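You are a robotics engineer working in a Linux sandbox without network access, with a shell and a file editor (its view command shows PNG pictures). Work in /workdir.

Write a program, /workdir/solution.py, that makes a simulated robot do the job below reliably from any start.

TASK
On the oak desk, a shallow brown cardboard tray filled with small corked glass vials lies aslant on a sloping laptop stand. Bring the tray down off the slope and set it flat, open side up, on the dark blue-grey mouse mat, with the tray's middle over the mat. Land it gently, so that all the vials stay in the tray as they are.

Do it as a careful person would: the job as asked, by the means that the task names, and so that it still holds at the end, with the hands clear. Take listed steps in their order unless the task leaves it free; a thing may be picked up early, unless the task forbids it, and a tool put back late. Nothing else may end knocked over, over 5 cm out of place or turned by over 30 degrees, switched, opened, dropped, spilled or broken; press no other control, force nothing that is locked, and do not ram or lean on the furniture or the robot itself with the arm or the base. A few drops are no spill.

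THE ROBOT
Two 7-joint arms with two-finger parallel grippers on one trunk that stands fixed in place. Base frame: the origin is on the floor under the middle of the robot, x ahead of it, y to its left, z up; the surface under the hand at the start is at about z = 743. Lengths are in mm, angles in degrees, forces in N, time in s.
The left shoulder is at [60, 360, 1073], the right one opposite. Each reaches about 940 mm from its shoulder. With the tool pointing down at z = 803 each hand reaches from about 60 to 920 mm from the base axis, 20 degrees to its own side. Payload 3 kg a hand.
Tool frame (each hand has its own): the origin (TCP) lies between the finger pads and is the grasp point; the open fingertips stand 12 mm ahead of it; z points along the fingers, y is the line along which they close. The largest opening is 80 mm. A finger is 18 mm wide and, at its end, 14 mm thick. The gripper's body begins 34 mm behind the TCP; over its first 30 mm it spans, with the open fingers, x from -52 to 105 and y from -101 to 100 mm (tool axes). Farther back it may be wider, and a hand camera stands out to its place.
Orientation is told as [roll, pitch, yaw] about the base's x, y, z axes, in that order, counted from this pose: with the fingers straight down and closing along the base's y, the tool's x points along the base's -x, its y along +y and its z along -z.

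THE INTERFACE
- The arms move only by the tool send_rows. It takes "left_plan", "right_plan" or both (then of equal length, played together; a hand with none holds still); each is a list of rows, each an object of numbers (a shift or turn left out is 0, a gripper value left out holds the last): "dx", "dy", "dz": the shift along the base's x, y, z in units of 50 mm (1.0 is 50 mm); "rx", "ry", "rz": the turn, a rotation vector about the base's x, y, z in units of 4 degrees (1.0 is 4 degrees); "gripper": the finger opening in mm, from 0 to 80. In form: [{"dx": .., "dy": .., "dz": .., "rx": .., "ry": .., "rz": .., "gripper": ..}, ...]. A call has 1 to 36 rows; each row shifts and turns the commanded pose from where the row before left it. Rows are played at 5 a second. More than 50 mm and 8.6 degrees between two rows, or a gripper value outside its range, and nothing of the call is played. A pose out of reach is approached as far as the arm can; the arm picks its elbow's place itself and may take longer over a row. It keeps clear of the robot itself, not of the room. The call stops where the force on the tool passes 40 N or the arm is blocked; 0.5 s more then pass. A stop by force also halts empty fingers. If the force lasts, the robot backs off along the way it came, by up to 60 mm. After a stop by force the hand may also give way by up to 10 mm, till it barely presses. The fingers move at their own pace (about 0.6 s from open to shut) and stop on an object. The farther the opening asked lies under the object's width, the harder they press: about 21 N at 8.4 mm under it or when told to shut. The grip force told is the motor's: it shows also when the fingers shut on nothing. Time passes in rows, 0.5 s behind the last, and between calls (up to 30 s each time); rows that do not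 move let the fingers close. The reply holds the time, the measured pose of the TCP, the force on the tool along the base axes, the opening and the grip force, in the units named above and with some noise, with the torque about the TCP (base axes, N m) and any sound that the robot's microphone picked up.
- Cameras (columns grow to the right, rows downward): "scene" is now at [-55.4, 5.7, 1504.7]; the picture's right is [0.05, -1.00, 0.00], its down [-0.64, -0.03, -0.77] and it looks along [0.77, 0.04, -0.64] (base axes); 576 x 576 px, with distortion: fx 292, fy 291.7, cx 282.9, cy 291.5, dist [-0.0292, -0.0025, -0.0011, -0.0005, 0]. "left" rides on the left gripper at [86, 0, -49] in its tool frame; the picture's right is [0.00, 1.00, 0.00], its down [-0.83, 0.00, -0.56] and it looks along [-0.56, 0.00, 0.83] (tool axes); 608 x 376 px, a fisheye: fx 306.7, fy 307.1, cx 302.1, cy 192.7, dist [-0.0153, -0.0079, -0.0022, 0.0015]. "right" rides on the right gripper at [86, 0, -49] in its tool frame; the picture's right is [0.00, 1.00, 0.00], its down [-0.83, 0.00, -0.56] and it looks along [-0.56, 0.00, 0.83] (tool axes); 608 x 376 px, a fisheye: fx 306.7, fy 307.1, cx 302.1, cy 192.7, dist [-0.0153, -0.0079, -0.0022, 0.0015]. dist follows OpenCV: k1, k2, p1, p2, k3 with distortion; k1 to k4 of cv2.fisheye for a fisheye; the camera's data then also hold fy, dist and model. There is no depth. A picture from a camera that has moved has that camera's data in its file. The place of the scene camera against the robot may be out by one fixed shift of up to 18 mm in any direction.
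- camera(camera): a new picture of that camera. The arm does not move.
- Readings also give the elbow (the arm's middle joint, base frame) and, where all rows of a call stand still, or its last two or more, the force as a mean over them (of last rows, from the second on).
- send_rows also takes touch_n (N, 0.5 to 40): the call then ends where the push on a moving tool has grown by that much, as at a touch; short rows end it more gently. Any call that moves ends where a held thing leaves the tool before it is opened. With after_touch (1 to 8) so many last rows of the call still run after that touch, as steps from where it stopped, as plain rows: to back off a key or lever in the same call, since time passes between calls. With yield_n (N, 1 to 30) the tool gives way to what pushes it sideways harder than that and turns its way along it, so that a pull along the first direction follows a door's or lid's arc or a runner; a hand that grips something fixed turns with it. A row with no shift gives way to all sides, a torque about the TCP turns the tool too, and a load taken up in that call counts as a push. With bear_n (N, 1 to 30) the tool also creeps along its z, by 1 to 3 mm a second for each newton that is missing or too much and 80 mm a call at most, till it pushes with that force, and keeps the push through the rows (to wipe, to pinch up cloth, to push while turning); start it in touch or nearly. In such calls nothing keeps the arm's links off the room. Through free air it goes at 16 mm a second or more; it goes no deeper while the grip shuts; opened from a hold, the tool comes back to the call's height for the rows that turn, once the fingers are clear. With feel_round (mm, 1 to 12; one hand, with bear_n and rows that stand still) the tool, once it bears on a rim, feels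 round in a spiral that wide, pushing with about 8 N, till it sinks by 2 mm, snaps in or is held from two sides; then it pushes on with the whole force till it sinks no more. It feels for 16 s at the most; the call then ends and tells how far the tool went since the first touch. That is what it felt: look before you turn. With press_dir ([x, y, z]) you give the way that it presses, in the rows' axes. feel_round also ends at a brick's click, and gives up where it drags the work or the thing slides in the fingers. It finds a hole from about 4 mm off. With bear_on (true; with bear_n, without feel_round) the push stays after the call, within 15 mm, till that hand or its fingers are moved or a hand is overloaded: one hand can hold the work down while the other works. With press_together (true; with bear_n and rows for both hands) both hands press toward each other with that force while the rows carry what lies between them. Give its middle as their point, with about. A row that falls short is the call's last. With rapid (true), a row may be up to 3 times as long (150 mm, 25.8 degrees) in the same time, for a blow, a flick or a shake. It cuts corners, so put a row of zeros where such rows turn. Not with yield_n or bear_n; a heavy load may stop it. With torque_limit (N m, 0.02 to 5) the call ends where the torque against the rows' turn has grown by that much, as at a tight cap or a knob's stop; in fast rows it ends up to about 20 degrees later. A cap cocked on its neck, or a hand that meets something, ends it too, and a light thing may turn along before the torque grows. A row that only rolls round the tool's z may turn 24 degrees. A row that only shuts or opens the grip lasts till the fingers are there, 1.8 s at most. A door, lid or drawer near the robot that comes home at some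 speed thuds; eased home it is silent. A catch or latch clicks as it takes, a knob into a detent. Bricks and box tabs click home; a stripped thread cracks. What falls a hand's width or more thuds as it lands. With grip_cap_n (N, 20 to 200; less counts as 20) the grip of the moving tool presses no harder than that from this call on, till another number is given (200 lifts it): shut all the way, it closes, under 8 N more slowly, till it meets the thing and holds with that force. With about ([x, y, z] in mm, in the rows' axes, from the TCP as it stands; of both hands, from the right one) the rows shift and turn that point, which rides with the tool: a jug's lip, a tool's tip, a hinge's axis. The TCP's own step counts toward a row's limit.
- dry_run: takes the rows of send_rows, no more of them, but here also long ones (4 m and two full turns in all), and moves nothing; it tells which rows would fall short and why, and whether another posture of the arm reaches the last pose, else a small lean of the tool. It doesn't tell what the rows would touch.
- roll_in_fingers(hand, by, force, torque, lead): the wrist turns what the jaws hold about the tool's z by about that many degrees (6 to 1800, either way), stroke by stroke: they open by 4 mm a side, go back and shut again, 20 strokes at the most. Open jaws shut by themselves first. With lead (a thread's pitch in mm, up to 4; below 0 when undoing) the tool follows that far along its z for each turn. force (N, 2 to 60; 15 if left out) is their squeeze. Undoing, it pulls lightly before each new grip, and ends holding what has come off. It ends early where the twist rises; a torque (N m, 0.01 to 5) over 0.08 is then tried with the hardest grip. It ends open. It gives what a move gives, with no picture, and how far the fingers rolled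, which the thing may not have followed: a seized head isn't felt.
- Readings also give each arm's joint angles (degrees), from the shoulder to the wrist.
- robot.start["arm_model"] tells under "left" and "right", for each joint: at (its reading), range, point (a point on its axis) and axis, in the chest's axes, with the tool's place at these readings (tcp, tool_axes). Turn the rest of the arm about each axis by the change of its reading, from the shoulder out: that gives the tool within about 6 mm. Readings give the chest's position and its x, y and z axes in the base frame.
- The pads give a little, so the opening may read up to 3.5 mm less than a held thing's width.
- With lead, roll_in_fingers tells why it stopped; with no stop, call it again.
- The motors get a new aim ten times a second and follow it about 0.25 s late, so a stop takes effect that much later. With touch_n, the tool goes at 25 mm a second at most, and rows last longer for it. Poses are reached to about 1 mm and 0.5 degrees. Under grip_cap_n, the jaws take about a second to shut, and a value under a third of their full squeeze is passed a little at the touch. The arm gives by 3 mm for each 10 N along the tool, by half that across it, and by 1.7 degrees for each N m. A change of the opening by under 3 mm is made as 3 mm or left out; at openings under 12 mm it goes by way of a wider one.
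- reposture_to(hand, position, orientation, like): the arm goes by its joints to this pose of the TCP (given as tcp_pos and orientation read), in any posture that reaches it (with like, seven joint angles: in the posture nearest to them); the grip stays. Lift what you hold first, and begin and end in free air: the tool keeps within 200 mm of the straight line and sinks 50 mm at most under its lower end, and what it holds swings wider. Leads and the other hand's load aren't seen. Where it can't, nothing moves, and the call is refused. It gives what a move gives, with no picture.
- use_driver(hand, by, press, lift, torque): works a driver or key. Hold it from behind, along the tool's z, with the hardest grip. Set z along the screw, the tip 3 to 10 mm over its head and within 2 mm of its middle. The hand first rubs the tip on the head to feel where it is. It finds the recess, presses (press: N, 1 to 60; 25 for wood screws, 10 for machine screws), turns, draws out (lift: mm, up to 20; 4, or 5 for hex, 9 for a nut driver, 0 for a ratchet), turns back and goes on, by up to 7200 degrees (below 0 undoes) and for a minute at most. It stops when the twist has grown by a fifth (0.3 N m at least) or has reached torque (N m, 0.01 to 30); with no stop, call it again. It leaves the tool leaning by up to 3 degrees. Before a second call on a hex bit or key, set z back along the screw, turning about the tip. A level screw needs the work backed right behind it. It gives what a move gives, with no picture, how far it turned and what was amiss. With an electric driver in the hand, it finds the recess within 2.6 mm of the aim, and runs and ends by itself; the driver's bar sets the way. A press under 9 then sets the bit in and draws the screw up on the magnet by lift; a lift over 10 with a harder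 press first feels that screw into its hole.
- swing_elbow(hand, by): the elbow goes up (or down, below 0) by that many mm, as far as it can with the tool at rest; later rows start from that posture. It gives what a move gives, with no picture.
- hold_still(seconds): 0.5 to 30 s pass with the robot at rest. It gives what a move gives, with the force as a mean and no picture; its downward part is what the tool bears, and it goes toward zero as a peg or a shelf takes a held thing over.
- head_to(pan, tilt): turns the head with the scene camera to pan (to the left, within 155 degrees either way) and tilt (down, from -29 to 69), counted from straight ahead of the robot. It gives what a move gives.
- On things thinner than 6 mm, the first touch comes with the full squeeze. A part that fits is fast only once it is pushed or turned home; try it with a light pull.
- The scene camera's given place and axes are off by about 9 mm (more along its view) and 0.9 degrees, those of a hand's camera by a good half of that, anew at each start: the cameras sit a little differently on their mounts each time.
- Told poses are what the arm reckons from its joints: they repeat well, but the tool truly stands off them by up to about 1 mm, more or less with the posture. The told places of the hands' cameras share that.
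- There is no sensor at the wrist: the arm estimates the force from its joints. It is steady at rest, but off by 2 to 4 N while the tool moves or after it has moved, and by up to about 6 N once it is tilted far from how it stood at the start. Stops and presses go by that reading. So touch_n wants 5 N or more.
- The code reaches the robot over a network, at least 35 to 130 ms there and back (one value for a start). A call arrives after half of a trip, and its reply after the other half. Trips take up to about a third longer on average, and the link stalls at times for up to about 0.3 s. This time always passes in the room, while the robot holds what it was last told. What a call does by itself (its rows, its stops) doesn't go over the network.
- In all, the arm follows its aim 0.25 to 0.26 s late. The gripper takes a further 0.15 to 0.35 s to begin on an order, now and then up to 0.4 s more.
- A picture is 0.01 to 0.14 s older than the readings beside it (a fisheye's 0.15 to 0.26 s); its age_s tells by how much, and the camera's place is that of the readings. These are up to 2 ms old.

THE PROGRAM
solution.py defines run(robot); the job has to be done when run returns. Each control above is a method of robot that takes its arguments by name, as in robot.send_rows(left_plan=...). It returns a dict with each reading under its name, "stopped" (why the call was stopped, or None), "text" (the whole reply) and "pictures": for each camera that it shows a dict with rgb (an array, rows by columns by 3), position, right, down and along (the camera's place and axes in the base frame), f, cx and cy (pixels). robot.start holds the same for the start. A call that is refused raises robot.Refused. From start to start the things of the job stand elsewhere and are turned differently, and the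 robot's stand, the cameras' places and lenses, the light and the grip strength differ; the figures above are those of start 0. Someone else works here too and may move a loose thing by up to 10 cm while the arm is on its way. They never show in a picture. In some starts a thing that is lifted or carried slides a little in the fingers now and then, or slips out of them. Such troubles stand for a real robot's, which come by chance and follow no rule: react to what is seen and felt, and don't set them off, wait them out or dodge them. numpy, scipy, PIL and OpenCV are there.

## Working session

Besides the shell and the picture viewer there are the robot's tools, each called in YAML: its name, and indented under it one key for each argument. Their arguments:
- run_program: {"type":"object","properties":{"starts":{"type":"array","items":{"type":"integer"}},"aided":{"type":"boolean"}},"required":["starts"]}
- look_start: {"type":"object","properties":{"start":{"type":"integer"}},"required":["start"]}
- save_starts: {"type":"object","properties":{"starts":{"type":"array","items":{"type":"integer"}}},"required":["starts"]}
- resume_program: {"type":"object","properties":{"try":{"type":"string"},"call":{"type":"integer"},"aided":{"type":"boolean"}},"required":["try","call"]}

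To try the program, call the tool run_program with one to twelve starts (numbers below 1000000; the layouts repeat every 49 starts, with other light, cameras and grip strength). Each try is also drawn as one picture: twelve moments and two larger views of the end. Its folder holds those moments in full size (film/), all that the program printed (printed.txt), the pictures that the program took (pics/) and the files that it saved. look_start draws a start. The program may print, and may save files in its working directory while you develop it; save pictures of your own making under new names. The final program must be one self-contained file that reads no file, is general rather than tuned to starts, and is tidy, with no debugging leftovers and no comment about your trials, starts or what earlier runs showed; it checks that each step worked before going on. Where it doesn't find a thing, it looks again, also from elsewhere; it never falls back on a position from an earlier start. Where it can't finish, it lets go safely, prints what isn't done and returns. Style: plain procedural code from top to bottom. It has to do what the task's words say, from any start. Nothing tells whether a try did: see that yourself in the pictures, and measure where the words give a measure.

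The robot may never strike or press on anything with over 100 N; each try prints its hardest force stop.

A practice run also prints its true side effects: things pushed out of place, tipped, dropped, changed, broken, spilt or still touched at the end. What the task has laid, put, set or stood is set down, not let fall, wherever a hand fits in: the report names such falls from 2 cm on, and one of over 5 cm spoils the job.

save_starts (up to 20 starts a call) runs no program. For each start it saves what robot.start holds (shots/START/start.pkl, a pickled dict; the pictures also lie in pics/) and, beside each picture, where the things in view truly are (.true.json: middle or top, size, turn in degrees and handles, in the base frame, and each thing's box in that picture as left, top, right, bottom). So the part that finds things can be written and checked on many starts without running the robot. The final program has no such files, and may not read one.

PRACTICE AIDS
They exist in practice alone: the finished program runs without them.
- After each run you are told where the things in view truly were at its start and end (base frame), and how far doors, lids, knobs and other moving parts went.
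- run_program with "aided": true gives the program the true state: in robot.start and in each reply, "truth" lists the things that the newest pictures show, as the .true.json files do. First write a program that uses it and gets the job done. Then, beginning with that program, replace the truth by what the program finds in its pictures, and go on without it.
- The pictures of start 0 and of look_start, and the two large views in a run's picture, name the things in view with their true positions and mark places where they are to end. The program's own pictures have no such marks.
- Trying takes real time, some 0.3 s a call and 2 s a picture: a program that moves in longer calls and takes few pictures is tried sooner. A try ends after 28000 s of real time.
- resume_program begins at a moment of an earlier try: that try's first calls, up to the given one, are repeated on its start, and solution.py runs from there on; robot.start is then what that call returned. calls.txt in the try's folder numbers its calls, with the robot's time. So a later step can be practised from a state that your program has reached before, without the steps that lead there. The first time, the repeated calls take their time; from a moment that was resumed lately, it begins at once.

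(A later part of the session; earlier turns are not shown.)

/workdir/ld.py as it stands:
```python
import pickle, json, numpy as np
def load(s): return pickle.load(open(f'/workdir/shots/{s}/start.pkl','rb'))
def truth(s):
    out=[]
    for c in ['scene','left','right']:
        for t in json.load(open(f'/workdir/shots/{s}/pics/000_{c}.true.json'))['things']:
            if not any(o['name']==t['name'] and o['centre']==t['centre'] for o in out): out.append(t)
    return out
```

View /tmp/m6.png

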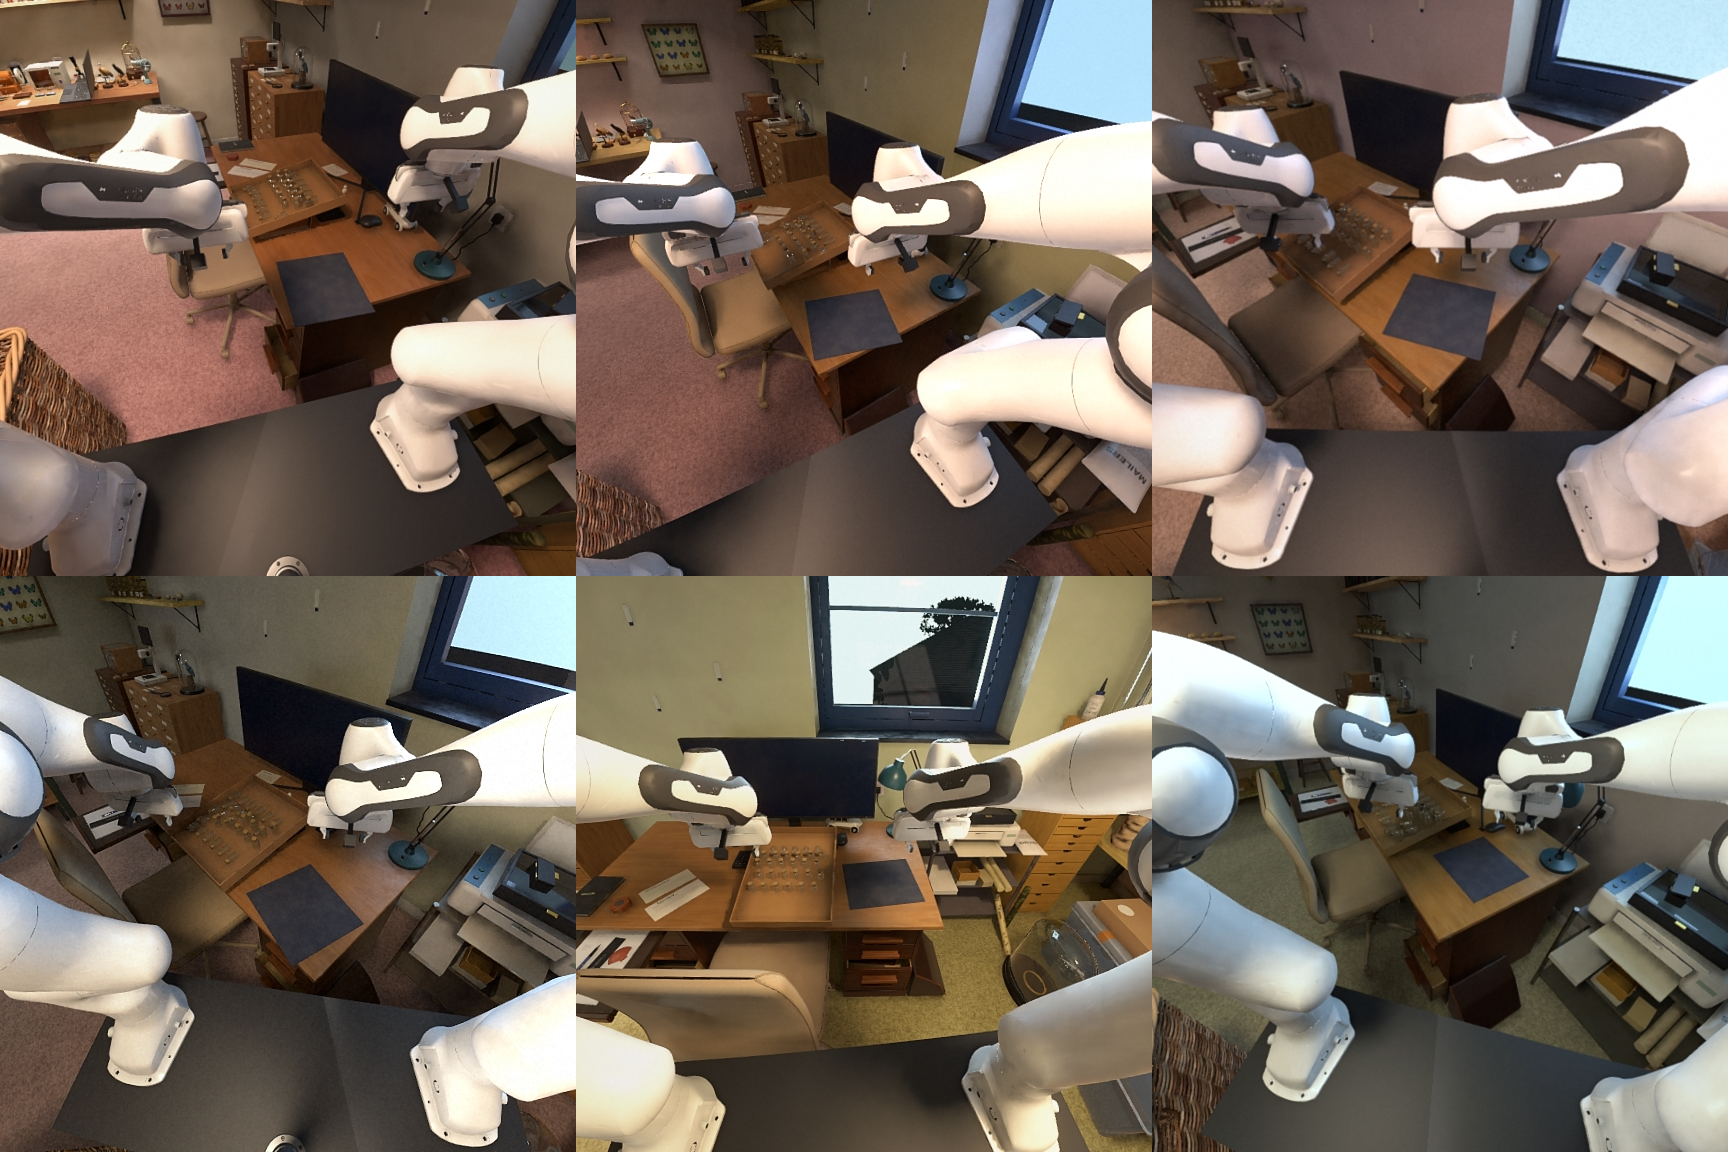

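```bash
cd /workdir; python3 -c "
from ld import *
import os
for s in sorted(int(x) for x in os.listdir('shots')):
    d=load(s); T=truth(s)
    t=[t for t in T if t['name']=='cardboard tray'][0]; m=[t for t in T if t['name']=='mouse mat'][0]
    a=np.radians(t['yaw']); R=np.array([[np.cos(a),np.sin(a)],[-np.sin(a),np.cos(a)]])
    c=np.array(t['centre'][:2])
    lamp=[t for t in T if t['name']=='desk lamp lower arm']
    print(s,[int(x) for x in t['centre']],[int(x) for x in t['size']],t['yaw'],'| mat',[int(x) for x in m['centre']],m['yaw'],'rel',(R@(np.array(m['centre'][:2])-c)).round(), int(t['centre'][2]-m['centre'][2]), 'lamp',(R@(np.array(lamp[0]['pivot'][:2])-c)).round() if lamp else None, np.degrees(np.arctan2(*lamp[0]['axis'][1::-1])).round() if lamp else '')
    for t in T:
        if t['name'] not in('cardboard tray','mouse mat','corked vial') and 'lamp' not in t['name'] and 'button' not in t['name']: print('     ',t)
"
```

```text
0 [754, 335, 853] [343, 401, 40] -129.0 | mat [628, 34, 744] -113.0 rel [313.  92.] 109 lamp [484. 434.] -39.0
1 [732, 203, 859] [344, 403, 41] -134.0 | mat [505, -47, 749] 15.0 rel [338.  10.] 110 lamp [487. 430.] -44.0
2 [716, 287, 850] [350, 425, 41] -129.0 | mat [481, 5, 741] -66.0 rel [367.  -5.] 109 lamp None 
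3 [888, 381, 861] [345, 436, 41] -136.0 | mat [621, 179, 752] -146.0 rel [332. -40.] 109 lamp [487. 431.] -46.0
4 [814, 194, 858] [306, 397, 40] -141.0 | mat [499, -35, 749] 171.0 rel [389. -20.] 109 lamp [483. 435.] -51.0
5 [874, 408, 864] [310, 453, 40] -134.0 | mat [645, 55, 755] -37.0 rel [413.  80.] 109 lamp [488. 429.] -44.0
6 [976, -262, 863] [339, 400, 40] -174.0 | mat [540, -297, 754] -91.0 rel [437. -11.] 109 lamp [488. 429.] -84.0
7 [942, -251, 856] [356, 426, 41] -174.0 | mat [520, -303, 747] -11.0 rel [425.   8.] 109 lamp [485. 433.] -84.0
8 [766, 302, 861] [355, 398, 43] -132.0 | mat [519, -20, 751] 163.0 rel [405.  32.] 110 lamp None 
9 [692, 295, 851] [353, 427, 42] -129.0 | mat [432, 28, 741] 129.0 rel [371. -34.] 110 lamp None 
10 [728, 169, 852] [327, 449, 37] -94.0 | mat [753, -184, 744] 3.0 rel [350.  50.] 108 lamp None 
11 [905, 390, 857] [345, 407, 42] -136.0 | mat [753, 55, 747] -46.0 rel [342. 135.] 110 lamp [483. 434.] -46.0
12 [924, -251, 856] [348, 402, 41] -174.0 | mat [552, -261, 746] -41.0 rel [371. -29.] 110 lamp [488. 429.] -84.0
13 [774, 175, 854] [315, 402, 41] -141.0 | mat [512, -121, 745] 53.0 rel [390.  65.] 109 lamp None 
14 [960, -293, 849] [310, 432, 41] -175.0 | mat [545, -293, 740] 114.0 rel [413. -36.] 109 lamp [488. 429.] -85.0
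15 [874, 374, 857] [318, 421, 40] -136.0 | mat [637, 144, 748] -117.0 rel [330.   1.] 109 lamp [483. 435.] -46.0
16 [759, 242, 858] [342, 431, 40] -134.0 | mat [474, -32, 750] -147.0 rel [395. -15.] 108 lamp None 
      {'name': 'laptop stand', 'centre': [733.0, 266.0, 801.0], 'size': [250.0, 246.0, 106.0], 'yaw': -134.0, 'tilt': 0, 'foot_top_z': [748.0, 854.0], 'box': [234, 228, 286, 267]}
17 [889, 330, 848] [336, 407, 38] -138.0 | mat [637, -16, 740] -62.0 rel [419.  89.] 108 lamp [484. 434.] -48.0
18 [720, 310, 849] [318, 416, 40] -129.0 | mat [455, 3, 740] 152.0 rel [405. -13.] 109 lamp [485. 432.] -39.0
19 [756, 125, 861] [334, 401, 37] -142.0 | mat [412, -101, 753] 9.0 rel [410. -34.] 108 lamp None 
20 [968, -298, 866] [340, 408, 42] -176.0 | mat [555, -346, 756] 6.0 rel [415.  19.] 110 lamp [483. 434.] -86.0
21 [881, 339, 866] [316, 408, 42] -138.0 | mat [597, 45, 756] 57.0 rel [408.  28.] 110 lamp None 
22 [839, 350, 849] [350, 428, 39] -134.0 | mat [627, 53, 741] -114.0 rel [361.  54.] 108 lamp [486. 431.] -44.0
23 [877, -172, 864] [356, 430, 40] -174.0 | mat [572, -145, 755] -90.0 rel [301. -59.] 109 lamp [485. 432.] -84.0
24 [894, 303, 852] [324, 390, 37] -139.0 | mat [594, 30, 744] 86.0 rel [406.   9.] 108 lamp None 
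25 [699, 302, 858] [345, 447, 42] -128.0 | mat [438, 28, 749] 105.0 rel [377. -37.] 109 lamp [485. 431.] -38.0
26 [708, 287, 854] [341, 400, 42] -128.0 | mat [514, -52, 744] 76.0 rel [387.  56.] 110 lamp None 
27 [737, 229, 853] [338, 411, 41] -133.0 | mat [477, -2, 743] -129.0 rel [346. -33.] 110 lamp [486. 432.] -43.0
28 [842, 320, 852] [333, 403, 42] -136.0 | mat [563, 32, 742] 65.0 rel [401.  13.] 110 lamp [485. 434.] -46.0
29 [771, 142, 854] [317, 452, 43] -142.0 | mat [456, -49, 744] 32.0 rel [366. -43.] 110 lamp None 
30 [752, 220, 856] [310, 396, 43] -136.0 | mat [447, -52, 746] -10.0 rel [408. -16.] 110 lamp [488. 429.] -46.0
31 [885, 318, 858] [311, 413, 42] -139.0 | mat [645, 77, 748] -133.0 rel [339.  24.] 110 lamp [484. 434.] -49.0
32 [916, -268, 859] [349, 430, 41] -175.0 | mat [502, -406, 750] -5.0 rel [424. 101.] 109 lamp [484. 434.] -85.0
33 [842, -357, 865] [306, 446, 41] -180.0 | mat [434, -325, 756] 79.0 rel [408. -32.] 109 lamp [483. 435.] -89.0
34 [831, 300, 863] [305, 443, 39] -137.0 | mat [494, 36, 755] 148.0 rel [427. -37.] 108 lamp [483. 436.] -47.0
      {'name': 'computer mouse', 'centre': [944.0, -76.0, 772.0], 'size': [62.0, 110.0, 37.0], 'yaw': -137.0, 'tilt': 0, 'foot_top_z': [753.0, 791.0], 'box': [361, 239, 387, 255]}
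35 [925, 320, 863] [325, 408, 42] -141.0 | mat [609, -2, 754] 43.0 rel [448.  51.] 109 lamp [482. 436.] -51.0
36 [955, -239, 848] [305, 411, 39] -173.0 | mat [587, -338, 740] 38.0 rel [377.  53.] 108 lamp [487. 430.] -83.0
37 [723, 226, 857] [342, 402, 37] -136.0 | mat [415, -48, 750] -79.0 rel [412. -17.] 107 lamp [488. 429.] -46.0
38 [896, 247, 861] [357, 402, 42] -141.0 | mat [614, -28, 751] 151.0 rel [392.  36.] 110 lamp None 
39 [771, 315, 862] [351, 452, 40] -131.0 | mat [565, -44, 753] 117.0 rel [406.  80.] 109 lamp None 
40 [765, 164, 859] [321, 410, 40] -140.0 | mat [514, -108, 751] 22.0 rel [367.  47.] 108 lamp None 
41 [906, 405, 849] [347, 399, 41] -135.0 | mat [684, 135, 740] -78.0 rel [348.  34.] 109 lamp None 
42 [861, 348, 857] [356, 431, 41] -135.0 | mat [665, 54, 748] -108.0 rel [346.  69.] 109 lamp None 
43 [714, 278, 861] [327, 392, 40] -129.0 | mat [412, -15, 753] 74.0 rel [418. -50.] 108 lamp None 
44 [902, 398, 853] [327, 428, 42] -136.0 | mat [657, 70, 743] 31.0 rel [404.  66.] 110 lamp [483. 434.] -46.0
45 [941, -211, 858] [320, 448, 39] -174.0 | mat [520, -223, 750] -145.0 rel [420. -32.] 108 lamp [484. 433.] -84.0
46 [929, 363, 864] [314, 414, 40] -137.0 | mat [683, 54, 755] 110.0 rel [391.  58.] 109 lamp [486. 432.] -47.0
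47 [920, -231, 851] [306, 441, 43] -173.0 | mat [595, -288, 740] 92.0 rel [330.  17.] 111 lamp [488. 430.] -83.0
48 [819, 160, 858] [305, 405, 41] -142.0 | mat [545, -138, 749] -124.0 rel [399.  66.] 109 lamp None 
49 [754, 335, 853] [343, 401, 40] -129.0 | mat [628, 34, 744] -113.0 rel [313.  92.] 109 lamp None 
50 [732, 203, 859] [344, 403, 41] -134.0 | mat [505, -47, 749] 15.0 rel [338.  10.] 110 lamp None 
51 [716, 286, 850] [350, 425, 41] -129.0 | mat [481, 4, 741] -66.0 rel [367.  -5.] 109 lamp None 
55 [976, -262, 863] [339, 400, 40] -174.0 | mat [540, -297, 754] -91.0 rel [437. -11.] 109 lamp [488. 429.] -84.0
56 [942, -251, 856] [356, 426, 41] -174.0 | mat [520, -303, 747] -11.0 rel [425.   8.] 109 lamp [485. 433.] -84.0
59 [728, 169, 852] [327, 449, 37] -94.0 | mat [753, -184, 744] 4.0 rel [350.  50.] 108 lamp None 
      {'name': 'scallop shell', 'centre': [514.0, 771.0, 687.0], 'size': [81.0, 60.0, 13.0], 'yaw': -34.0, 'tilt': 0, 'foot_top_z': [681.0, 694.0], 'box': [118, 322, 138, 334]}
      {'name': 'leather bookmark', 'centre': [473.0, 835.0, 682.0], 'size': [45.0, 235.0, 2.0], 'yaw': -103.0, 'tilt': 0, 'foot_top_z': [681.0, 683.0], 'box': [91, 312, 134, 343]}
      {'name': 'earbud case lid', 'centre': [688.0, 824.0, 763.0], 'handles': [[654.0, 819.0, 763.0]], 'moves': 'turns', 'axis': [-0.14, 0.99, 0.0], 'pivot': [720.0, 828.0, 760.0], 'now': -0.0, 'shut_open': [0.0, 110.0], 'box': [125, 278, 142, 289]}
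      {'name': 'writing pad', 'centre': [499.0, 843.0, 679.0], 'size': [225.0, 290.0, 3.0], 'yaw': -97.0, 'tilt': 0, 'foot_top_z': [678.0, 681.0], 'box': [80, 302, 154, 342]}
      {'name': 'pen', 'centre': [491.0, 876.0, 686.0], 'size': [142.0, 12.0, 10.0], 'yaw': -10.0, 'tilt': 0, 'foot_top_z': [681.0, 691.0], 'box': [88, 316, 113, 340]}
      {'name': 'earbud case', 'centre': [688.0, 824.0, 751.0], 'size': [72.0, 62.0, 17.0], 'yaw': -82.0, 'tilt': 0, 'foot_top_z': [743.0, 760.0], 'box': [127, 281, 143, 291]}
      {'name': 'left writing slide', 'centre': [558.0, 828.0, 666.0], 'handles': [[310.0, 847.0, 666.0]], 'moves': 'slides', 'axis': [-1.0, 0.07, 0.0], 'now': 360.0, 'shut_open': [0.0, 380.0], 'box': [77, 301, 168, 339]}
      {'name': 'folded invoice', 'centre': [719.0, 626.0, 743.0], 'corners': [[830.0, 589.0, 743.0], [671.0, 733.0, 743.0], [607.0, 663.0, 743.0], [767.0, 519.0, 743.0]], 'top_z': 744.0, 'own_corners': [[607.0, 663.0, 743.0], [767.0, 519.0, 743.0], [830.0, 589.0, 743.0], [671.0, 733.0, 743.0]], 'lies_open': 1.0, 'box': [152, 272, 208, 304]}
      {'name': 'leaflet', 'centre': [799.0, 700.0, 743.0], 'corners': [[901.0, 661.0, 743.0], [757.0, 801.0, 743.0], [698.0, 740.0, 743.0], [842.0, 600.0, 743.0]], 'top_z': 744.0, 'own_corners': [[698.0, 740.0, 743.0], [842.0, 600.0, 743.0], [901.0, 661.0, 743.0], [757.0, 801.0, 743.0]], 'lies_open': 1.0, 'box': [149, 261, 198, 287]}
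98 [754, 335, 853] [343, 401, 40] -129.0 | mat [628, 34, 744] -113.0 rel [313.  92.] 109 lamp None 
```

```bash
cd /workdir; mkdir -p exp; cat > exp/common.py <<'E'
import numpy as np, pickle
from scipy.spatial.transform import Rotation as Rot
R0=np.diag([-1.,1.,-1.])
def pose(r,h):
    return np.array(r[h+'_tcp_pos'],float), Rot.from_euler('xyz',r[h+'_orientation'],degrees=True).as_matrix()@R0
def show(tag,r,h):
    print(tag,'t',r['t'],'pos',r[h+'_tcp_pos'],'ori',r[h+'_orientation'],'F',r[h+'_ft_force'],'T',r[h+'_wrist_torque'],'open',r[h+'_opening'],'grip',r[h+'_grasp_force'],'stop',r['stopped'],'q',r[h+'_joint angles'])
    for t in r.get('truth',[]) or []:
        if isinstance(t,dict) and t['name']=='cardboard tray': print('     tray',t['centre'],t['yaw'],t['tilt'],t['foot_top_z'])
def rows(d,w,n,g=None):
    out=[]
    for i in range(n):
        r=dict(zip(['dx','dy','dz'],map(float,np.array(d)/50/n))); r.update(zip(['rx','ry','rz'],map(float,np.array(w)/4/n)))
        if g is not None: r['gripper']=g
        out.append(r)
    return out
def goto(robot,r,h,p,R,g=None,step=35,ang=6,**kw):
    p0,Rc=pose(r,h); d=p-p0; w=np.degrees(Rot.from_matrix(R@Rc.T).as_rotvec())
    n=int(min(36,max(1,np.ceil(np.linalg.norm(d)/step),np.ceil(np.linalg.norm(w)/ang))))
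    return robot.send_rows(**{h+'_plan':rows(d,w,n,g)},**kw)
def tray_truth(r):
    t=[t for t in r['truth'] if t['name']=='cardboard tray'][0]
    return np.array(t['centre']), Rot.from_euler('xyz',[t['tilt'],0,t['yaw']],degrees=True).as_matrix(), np.array(t['size'])
E
cat exp/common.py > solution.py; cat >> solution.py <<'E'
def run(robot):
    r=robot.start; h='left'
    print(type(r['truth']))
    c,T,S=tray_truth(r)
    R=np.column_stack([-T[:,1],-T[:,0],-T[:,2]])
    print(np.linalg.det(R))
    g=c+T@np.array([S[0]/2-1.5,0,S[2]/2])
    r=goto(robot,r,h,c+T@np.array([0,-20,230]),R); show('over',r,h); print(r['text']); print(r['pictures'].keys())
    robot.camera(camera='left')
    r=goto(robot,r,h,g+T[:,2]*100,R,g=40); show('above',r,h)
    robot.camera(camera='left')
    r=goto(robot,r,h,g+T[:,2]*25,R,g=30); show('above',r,h)
    robot.camera(camera='left')
    r=goto(robot,r,h,g-T[:,2]*18,R,step=10,touch_n=8); show('down',r,h)
    robot.camera(camera='left')
    r=robot.send_rows(left_plan=[{'gripper':0}]); show('shut',r,h); print(r['text'])
    r=robot.hold_still(seconds=1); show('still',r,h)
    for i in range(6):
        r=robot.send_rows(left_plan=rows([0,0,8],[0,0,0],3)+rows([0,0,0],[0,0,0],3)); show('up',r,h)
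        r=robot.camera(camera='scene'); show('  ',r,h)
    robot.camera(camera='left')
    print(r['text'])
E
```

```text
(no output)
```

run_program:
  starts: [2]
  aided: true

```text
start 2: the program crashed; ended at 12 s after 12 calls; force stops 0; side effects: vial tray is still touched; vial tray doesn't lie flat; picture: runs/004_start2/film.png
truly, at the start (base frame, mm): cardboard tray middle [716.0, 287.0, 850.0], turned -129.0 degrees; mouse mat middle [481.0, 5.0, 741.0], turned -66.0 degrees; corked vial middle [595.0, 256.0, 844.0], turned -130.0 degrees; corked vial middle [627.0, 291.0, 845.0], turned -129.0 degrees; corked vial middle [658.0, 328.0, 845.0], turned -129.0 degrees; corked vial middle [666.0, 302.0, 849.0], turned -148.0 degrees; corked vial middle [624.0, 207.0, 854.0], turned -129.0 degrees; corked vial middle [654.0, 244.0, 854.0], turned -129.0 degrees; corked vial middle [659.0, 393.0, 824.0], turned -136.0 degrees; corked vial middle [687.0, 257.0, 844.0], turned -158.0 degrees; corked vial middle [674.0, 190.0, 863.0], turned -129.0 degrees; corked vial middle [697.0, 354.0, 834.0], turned -159.0 degrees; corked vial middle [715.0, 300.0, 843.0], turned -158.0 degrees; corked vial middle [699.0, 203.0, 851.0], turned -125.0 degrees; corked vial middle [668.0, 450.0, 819.0], turned -139.0 degrees; corked vial middle [666.0, 157.0, 852.0], turned -105.0 degrees
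truly, at the end (base frame, mm): cardboard tray middle [716.0, 287.0, 853.0], turned -129.0 degrees; mouse mat middle [481.0, 5.0, 741.0], turned -66.0 degrees; corked vial middle [624.0, 207.0, 859.0], turned -129.0 degrees; corked vial middle [666.0, 157.0, 858.0], turned -105.0 degrees; corked vial middle [675.0, 190.0, 868.0], turned -129.0 degrees; corked vial middle [654.0, 244.0, 858.0], turned -129.0 degrees; corked vial middle [595.0, 255.0, 849.0], turned -130.0 degrees; corked vial middle [700.0, 203.0, 856.0], turned -124.0 degrees; corked vial middle [728.0, 152.0, 866.0], turned -131.0 degrees; corked vial middle [687.0, 257.0, 847.0], turned -158.0 degrees; corked vial middle [627.0, 290.0, 849.0], turned -129.0 degrees; corked vial middle [729.0, 241.0, 855.0], turned -131.0 degrees; corked vial middle [758.0, 191.0, 865.0], turned -133.0 degrees; corked vial middle [666.0, 302.0, 852.0], turned -148.0 degrees; corked vial middle [715.0, 300.0, 845.0], turned -158.0 degrees; laptop stand middle [689.0, 309.0, 792.0], turned -129.0 degrees
.0, 850.0] -129.0 10 [792.0, 908.0]
down t 7.5 pos [606.7, 152.6, 852.0] ori [-0.2, -10.1, -39.1] F [1.9, -0.2, 0.5] T [0.05, 0.18, 0.02] open 30.1 grip 0.0 stop None q [12.2, 23.2, 8.0, 126.8, 1.1, 20.8, -20.8]
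     tray [716.0, 287.0, 850.0] -129.0 10 [792.0, 908.0]
shut t 8.7 pos [606.6, 152.8, 852.0] ori [-0.1, -10.1, -39.2] F [1.9, -0.2, 0.4] T [0.1, 0.19, -0.04] open 4.0 grip 40.8 stop None q [12.3, 23.2, 8.0, 126.9, 1.0, 20.7, -20.8]
     tray [716.0, 287.0, 850.0] -129.0 10 [792.0, 908.0]
t: 8.7
left_tcp_pos: [606.6, 152.8, 852.0]
left_orientation: [-0.1, -10.1, -39.2]
left_ft_force: [1.9, -0.2, 0.4]
left_mean force: [1.87, -0.18, 0.28]
left_wrist_torque: [0.1, 0.19, -0.04]
left_opening: 4.0
left_grasp_force: 40.8
left_joint angles: [12.3, 23.2, 8.0, 126.9, 1.0, 20.7, -20.8]
left_elbow: [252.0, 307.0, 1331.1]
right_tcp_pos: [406.3, -59.2, 1093.5]
right_orientation: [0.0, 0.0, 0.0]
right_ft_force: [-0.5, 0.5, 0.1]
right_mean force: [-0.47, 0.55, 0.06]
right_wrist_torque: [-0.14, -0.2, 0.12]
right_opening: 80.0
right_grasp_force: 0.0
right_joint angles: [31.9, -16.5, 8.4, 133.0, 2.7, 63.4, 38.8]
right_elbow: [43.8, -355.9, 1399.1]
left joints allow a turn about the tool's z of: [230.0, -170.0]
chest position: [0.1, -0.1, 1073.1]
chest axes: [[1.0, 0.0, 0.0], [0.0, 1.0, 0.0], [0.0, 0.0, 1.0]]
head pan, tilt: [4.7, 48.9]
still t 10.3 pos [606.6, 152.8, 852.0] ori [0.0, -10.1, -39.2] F [1.9, -0.3, 0.2] T [0.1, 0.16, -0.04] open 4.0 grip 40.9 stop None q [12.3, 23.2, 8.0, 126.9, 1.0, 20.7, -20.7]
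     tray [716.0, 287.0, 850.0] -129.0 10 [792.0, 908.0]
up t 12.1 pos [607.3, 152.4, 858.4] ori [-0.7, -10.1, -38.9] F [-0.9, -0.2, -2.6] T [-0.38, 0.04, 0.02] open 4.0 grip 41.1 stop None q [11.5, 22.5, 8.7, 126.6, 2.0, 21.9, -21.4]
     tray [716.0, 287.0, 853.0] -129.0 10 [791.0, 914.0]
Traceback (most recent call last):
  File "solution.py", line 43, in run
    r=robot.camera(camera='scene'); show('  ',r,h)
                                    ~~~~^^^^^^^^^^
  File "solution.py", line 7, in show
    print(tag,'t',r['t'],'pos',r[h+'_tcp_pos'],'ori',r[h+'_orientation'],'F',r[h+'_ft_force'],'T',r[h+'_wrist_torque'],'open',r[h+'_opening'],'grip',r[h+'_grasp_force'],'stop',r['stopped'],'q',r[h+'_joint angles'])
                  ~^^^^^
KeyError: 't'
```

```bash
cd /workdir; cat runs/004_start2/printed.txt | head -40; ls runs/004_start2 runs/004_start2/pics; cat runs/004_start2/calls.txt; sed -i "s/r=robot.camera(camera='scene'); show('  ',r,h)/q=robot.camera(camera='scene'); print(q.keys(), [t for t in q['truth'] if 'tray' in t['name']])/; s/for i in range(6):/for i in range(9):/" solution.py
```

```text
<class 'list'>
0.9999999999999998
over t 2.0 pos [669.0, 324.2, 1074.1] ori [-0.1, -10.0, -39.3] F [-1.2, -0.3, 1.2] T [0.0, -0.08, -0.06] open 80.0 grip 0.0 stop None q [0.7, 6.6, 1.2, 111.9, 7.5, 53.8, -41.4]
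     tray [716.0, 287.0, 850.0] -129.0 10 [792.0, 908.0]
t: 2.0
left_tcp_pos: [669.0, 324.2, 1074.1]
left_orientation: [-0.1, -10.0, -39.3]
left_ft_force: [-1.2, -0.3, 1.2]
left_wrist_torque: [0.0, -0.08, -0.06]
left_opening: 80.0
left_grasp_force: 0.0
left_joint angles: [0.7, 6.6, 1.2, 111.9, 7.5, 53.8, -41.4]
left_elbow: [178.0, 356.9, 1377.0]
right_tcp_pos: [405.9, -59.3, 1093.6]
right_orientation: [0.0, 0.0, 0.0]
right_ft_force: [-0.5, 0.8, 0.3]
right_wrist_torque: [-0.15, -0.06, -0.03]
right_opening: 80.0
right_grasp_force: 0.0
right_joint angles: [31.9, -16.5, 8.4, 133.0, 2.7, 63.4, 38.8]
right_elbow: [43.8, -355.9, 1399.1]
left joints allow a turn about the tool's z of: [170.0, -160.0]
chest position: [-0.3, -0.1, 1073.1]
chest axes: [[1.0, -0.0001, 0.0004], [0.0001, 1.0, 0.0], [-0.0004, 0.0, 1.0]]
head pan, tilt: [4.7, 48.9]
dict_keys([])
above t 3.8 pos [590.6, 165.4, 967.2] ori [0.2, -9.9, -38.8] F [1.3, 2.0, 0.7] T [-0.42, 0.1, -0.04] open 40.0 grip 0.0 stop None q [11.0, 6.8, 8.7, 129.4, 3.6, 34.5, -22.0]
     tray [716.0, 287.0, 850.0] -129.0 10 [792.0, 908.0]
above t 5.1 pos [600.7, 157.0, 896.0] ori [0.1, -9.9, -38.8] F [-0.1, 0.4, 1.2] T [-0.1, -0.1, -0.05] open 30.1 grip 0.0 stop None q [11.8, 16.7, 8.3, 128.5, 1.8, 25.6, -20.7]
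     tray [716.0, 287.0, 850.0] -129.0 10 [792.0, 908.0]
down t 7.5 pos [606.7, 152.6, 852.0] ori [-0.2, -10.1, -39.1] F [1.9, -0.2, 0.5] T [0.05, 0.18, 0.02] open 30.1 grip 0.0 stop None q [12.2, 23.2, 8.0, 126.8, 1.1, 20.8, -20.8]
     tray [716.0, 287.0, 850.0] -129.0 10 [792.0, 908.0]
shut t 8.7 pos [606.6, 152.8, 852.0] ori [-0.1, -10.1, -39.2] F [1.9, -0.2, 0.4] T [0.1, 0.19, -0.04] open 4.0 grip 40.8 stop None q [12.3, 23.2, 8.0, 126.9, 1.0, 20.7, -20.8]
     tray [716.0, 287.0, 850.0] -129.0 10 [792.0, 908.0]
t: 8.7
left_tcp_pos: [606.6, 152.8, 852.0]
left_orientation: [-0.1, -10.1, -39.2]
left_ft_force: [1.9, -0.2, 0.4]
left_mean force: [1.87, -0.18, 0.28]
left_wrist_torque: [0.1, 0.19, -0.04]
runs/004_start2:
calls.txt
film
film.png
pics
printed.txt
solution.py

runs/004_start2/pics:
000_left.json
000_left.png
000_right.json
000_right.png
000_scene.json
000_scene.png
002_left.json
002_left.png
004_left.json
004_left.png
007_left.json
007_left.png
009_left.json
009_left.png
014_scene.json
014_scene.png
1 2.0 s send_rows
2 2.0 s camera
3 3.8 s send_rows
4 3.9 s camera
5 5.1 s send_rows
6 5.2 s camera
7 7.5 s send_rows
8 7.5 s camera
9 8.7 s send_rows
10 10.3 s hold_still
11 12.1 s send_rows
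12 12.2 s camera
```

run_program:
  starts: [2]
  aided: true

```text
start 2: the program ran to its end; ended at 27 s after 29 calls; force stops 0; side effects: vial tray is still touched; vial tray doesn't lie flat; vial tray does not stay where it was left; picture: runs/005_start2/film.png
truly, at the start (base frame, mm): cardboard tray middle [716.0, 287.0, 850.0], turned -129.0 degrees; mouse mat middle [481.0, 5.0, 741.0], turned -66.0 degrees; corked vial middle [595.0, 256.0, 844.0], turned -130.0 degrees; corked vial middle [627.0, 291.0, 845.0], turned -129.0 degrees; corked vial middle [658.0, 328.0, 845.0], turned -129.0 degrees; corked vial middle [666.0, 302.0, 849.0], turned -148.0 degrees; corked vial middle [624.0, 207.0, 854.0], turned -129.0 degrees; corked vial middle [654.0, 244.0, 854.0], turned -129.0 degrees; corked vial middle [659.0, 393.0, 824.0], turned -136.0 degrees; corked vial middle [687.0, 257.0, 844.0], turned -158.0 degrees; corked vial middle [674.0, 190.0, 863.0], turned -129.0 degrees; corked vial middle [697.0, 354.0, 834.0], turned -159.0 degrees; corked vial middle [715.0, 300.0, 843.0], turned -158.0 degrees; corked vial middle [699.0, 203.0, 851.0], turned -125.0 degrees; corked vial middle [668.0, 450.0, 819.0], turned -139.0 degrees; corked vial middle [666.0, 157.0, 852.0], turned -105.0 degrees
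truly, at the end (base frame, mm): cardboard tray middle [717.0, 281.0, 892.0], turned -131.0 degrees; mouse mat middle [481.0, 5.0, 741.0], turned -66.0 degrees; corked vial middle [625.0, 206.0, 916.0], turned -131.0 degrees; corked vial middle [665.0, 155.0, 917.0], turned -107.0 degrees; corked vial middle [675.0, 189.0, 922.0], turned -131.0 degrees; corked vial middle [655.0, 242.0, 908.0], turned -130.0 degrees; corked vial middle [595.0, 254.0, 904.0], turned -131.0 degrees; corked vial middle [699.0, 199.0, 906.0], turned -126.0 degrees; corked vial middle [727.0, 149.0, 920.0], turned -133.0 degrees; corked vial middle [687.0, 252.0, 893.0], turned -162.0 degrees; corked vial middle [628.0, 288.0, 896.0], turned -131.0 degrees; corked vial middle [729.0, 236.0, 898.0], turned -132.0 degrees; corked vial middle [758.0, 186.0, 911.0], turned -135.0 degrees; corked vial middle [667.0, 298.0, 894.0], turned -149.0 degrees; corked vial middle [659.0, 323.0, 887.0], turned -131.0 degrees; corked vial middle [715.0, 294.0, 882.0], turned -161.0 degrees
17.0, 8.7, 127.1, 1.8, 26.7, -20.9]
     tray [717.0, 282.0, 871.0] -130.0 14 [787.0, 956.0]
dict_keys(['stopped', 'text', 'taken', 'truth', 'pictures']) [{'name': 'cardboard tray', 'centre': [717.0, 282.0, 871.0], 'size': [350.0, 425.0, 41.0], 'yaw': -130.0, 'tilt': 14, 'foot_top_z': [787.0, 956.0]}]
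up t 23.3 pos [606.0, 152.0, 908.6] ori [-0.1, -10.0, -39.2] F [1.2, 0.9, -5.5] T [-0.81, 0.91, -0.19] open 6.5 grip 41.2 stop None q [11.8, 16.0, 8.7, 127.0, 2.0, 27.7, -21.0]
     tray [717.0, 282.0, 878.0] -130.0 14 [793.0, 964.0]
dict_keys(['stopped', 'text', 'taken', 'truth', 'pictures']) [{'name': 'cardboard tray', 'centre': [717.0, 282.0, 878.0], 'size': [350.0, 425.0, 41.0], 'yaw': -130.0, 'tilt': 14, 'foot_top_z': [792.0, 964.0]}]
up t 25.1 pos [606.3, 151.9, 916.5] ori [-0.1, -10.0, -39.2] F [1.2, 0.2, -5.8] T [-0.61, 0.76, -0.1] open 6.5 grip 40.3 stop None q [11.8, 15.1, 8.7, 126.8, 2.2, 28.8, -21.1]
     tray [717.0, 281.0, 885.0] -131.0 14 [798.0, 972.0]
dict_keys(['stopped', 'text', 'taken', 'truth', 'pictures']) [{'name': 'cardboard tray', 'centre': [717.0, 281.0, 885.0], 'size': [350.0, 425.0, 41.0], 'yaw': -131.0, 'tilt': 14, 'foot_top_z': [798.0, 972.0]}]
up t 27.0 pos [606.3, 152.2, 924.4] ori [-0.1, -10.0, -39.2] F [0.5, -0.2, -4.4] T [-0.72, 0.55, -0.15] open 6.8 grip 40.8 stop None q [11.8, 14.2, 8.7, 126.7, 2.4, 29.8, -21.2]
     tray [717.0, 281.0, 892.0] -131.0 14 [804.0, 980.0]
dict_keys(['stopped', 'text', 'taken', 'truth', 'pictures']) [{'name': 'cardboard tray', 'centre': [717.0, 281.0, 892.0], 'size': [350.0, 425.0, 41.0], 'yaw': -131.0, 'tilt': 14, 'foot_top_z': [803.0, 980.0]}]
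t: 27.0
left_tcp_pos: [606.3, 152.2, 924.4]
left_orientation: [-0.1, -10.0, -39.2]
left_ft_force: [0.5, -0.2, -4.4]
left_mean force: [0.62, -0.15, -4.47]
left_wrist_torque: [-0.72, 0.55, -0.15]
left_opening: 6.8
left_grasp_force: 40.8
left_joint angles: [11.8, 14.2, 8.7, 126.7, 2.4, 29.8, -21.2]
left_elbow: [211.0, 316.0, 1359.0]
right_tcp_pos: [406.4, -59.2, 1093.5]
right_orientation: [0.0, 0.0, 0.0]
right_ft_force: [-1.1, 0.2, 0.2]
right_mean force: [-1.14, 0.18, 0.09]
right_wrist_torque: [-0.13, -0.08, 0.06]
right_opening: 80.0
right_grasp_force: 0.0
right_joint angles: [31.9, -16.5, 8.4, 133.0, 2.7, 63.4, 38.8]
right_elbow: [43.8, -355.9, 1399.1]
left joints allow a turn about the tool's z of: [230.0, -150.0]
chest position: [0.2, -0.0, 1073.1]
chest axes: [[1.0, 0.0, -0.0001], [0.0, 1.0, -0.0001], [0.0001, 0.0001, 1.0]]
head pan, tilt: [4.7, 48.9]
```

```bash
cd /workdir; grep -A1 -E "^(up|still|shut)" runs/005_start2/printed.txt; ls runs/005_start2/pics runs/005_start2/film; python3 -c "
from PIL import Image
import glob
fs=sorted(glob.glob('runs/005_start2/pics/*left.png'))[1:]
W=Image.new('RGB',(912*2,564*3))
for i,f in enumerate(fs): W.paste(Image.open(f).resize((912,564),Image.LANCZOS),(912*(i%2),564*(i//2)))
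W.save('/tmp/a.png')"
```

```text
shut t 8.8 pos [606.7, 152.5, 852.1] ori [-0.1, -10.3, -39.1] F [2.0, 0.2, 0.2] T [0.06, 0.07, -0.08] open 4.0 grip 40.8 stop None q [12.1, 23.1, 8.2, 127.0, 1.0, 20.4, -20.6]
     tray [716.0, 286.0, 850.0] -129.0 10 [792.0, 908.0]
--
still t 10.3 pos [606.8, 152.4, 852.1] ori [-0.1, -10.3, -39.1] F [0.6, 0.4, 0.7] T [0.11, -0.1, 0.04] open 4.0 grip 40.9 stop None q [12.0, 23.2, 8.2, 126.9, 1.0, 20.4, -20.7]
     tray [716.0, 286.0, 850.0] -129.0 10 [792.0, 908.0]
up t 12.1 pos [606.7, 152.6, 859.0] ori [-0.9, -10.2, -38.9] F [0.6, 0.0, -1.5] T [0.13, 0.15, -0.02] open 4.0 grip 41.1 stop None q [11.1, 22.3, 9.2, 126.8, 2.2, 21.8, -21.7]
     tray [716.0, 287.0, 853.0] -129.0 10 [791.0, 915.0]
--
up t 14.0 pos [606.1, 151.7, 867.7] ori [-0.4, -9.8, -38.8] F [-0.4, -0.6, -4.7] T [-0.56, 0.29, -0.04] open 4.3 grip 40.9 stop None q [11.8, 21.2, 8.5, 126.8, 1.3, 23.1, -20.5]
     tray [715.0, 286.0, 857.0] -129.0 10 [792.0, 922.0]
--
up t 15.8 pos [606.1, 151.9, 875.8] ori [-0.4, -9.9, -39.0] F [1.2, -0.7, -5.0] T [-0.53, 0.57, -0.15] open 4.7 grip 41.3 stop None q [11.7, 20.1, 8.7, 126.9, 1.6, 24.0, -20.9]
     tray [716.0, 285.0, 861.0] -129.0 11 [790.0, 931.0]
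--
up t 17.7 pos [605.8, 152.4, 884.2] ori [-0.3, -10.0, -39.1] F [0.2, -0.8, -5.1] T [-0.55, 0.42, -0.2] open 5.3 grip 40.6 stop None q [11.6, 19.0, 8.7, 127.1, 1.8, 24.8, -21.0]
     tray [716.0, 284.0, 864.0] -130.0 12 [789.0, 940.0]
--
up t 19.5 pos [606.4, 152.1, 892.2] ori [-0.4, -10.0, -39.1] F [0.4, 0.0, -5.0] T [-0.68, 0.5, -0.17] open 5.6 grip 40.9 stop None q [11.5, 18.1, 8.8, 126.9, 2.1, 26.0, -21.2]
     tray [717.0, 283.0, 868.0] -130.0 13 [788.0, 947.0]
--
up t 21.4 pos [605.8, 152.2, 900.3] ori [-0.1, -10.0, -39.2] F [0.8, 0.0, -6.3] T [-0.66, 0.65, -0.09] open 6.2 grip 41.5 stop None q [11.7, 17.0, 8.7, 127.1, 1.8, 26.7, -20.9]
     tray [717.0, 282.0, 871.0] -130.0 14 [787.0, 956.0]
--
up t 23.3 pos [606.0, 152.0, 908.6] ori [-0.1, -10.0, -39.2] F [1.2, 0.9, -5.5] T [-0.81, 0.91, -0.19] open 6.5 grip 41.2 stop None q [11.8, 16.0, 8.7, 127.0, 2.0, 27.7, -21.0]
     tray [717.0, 282.0, 878.0] -130.0 14 [793.0, 964.0]
--
up t 25.1 pos [606.3, 151.9, 916.5] ori [-0.1, -10.0, -39.2] F [1.2, 0.2, -5.8] T [-0.61, 0.76, -0.1] open 6.5 grip 40.3 stop None q [11.8, 15.1, 8.7, 126.8, 2.2, 28.8, -21.1]
     tray [717.0, 281.0, 885.0] -131.0 14 [798.0, 972.0]
--
up t 27.0 pos [606.3, 152.2, 924.4] ori [-0.1, -10.0, -39.2] F [0.5, -0.2, -4.4] T [-0.72, 0.55, -0.15] open 6.8 grip 40.8 stop None q [11.8, 14.2, 8.7, 126.7, 2.4, 29.8, -21.2]
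     tray [717.0, 281.0, 892.0] -131.0 14 [804.0, 980.0]
runs/005_start2/film:
00_0s.png
01_5s.png
02_10s.png
03_12s.png
04_14s.png
05_16s.png
06_20s.png
07_21s.png
08_23s.png
09_25s.png
10_27s.png
11_27s.png

runs/005_start2/pics:
000_left.json
000_left.png
000_right.json
000_right.png
000_scene.json
000_scene.png
002_left.json
002_left.png
004_left.json
004_left.png
007_left.json
007_left.png
009_left.json
009_left.png
014_scene.json
014_scene.png
016_scene.json
016_scene.png
018_scene.json
018_scene.png
020_scene.json
020_scene.png
022_scene.json
022_scene.png
024_scene.json
024_scene.png
026_scene.json
026_scene.png
028_scene.json
028_scene.png
030_scene.json
030_scene.png
031_left.json
031_left.png
```

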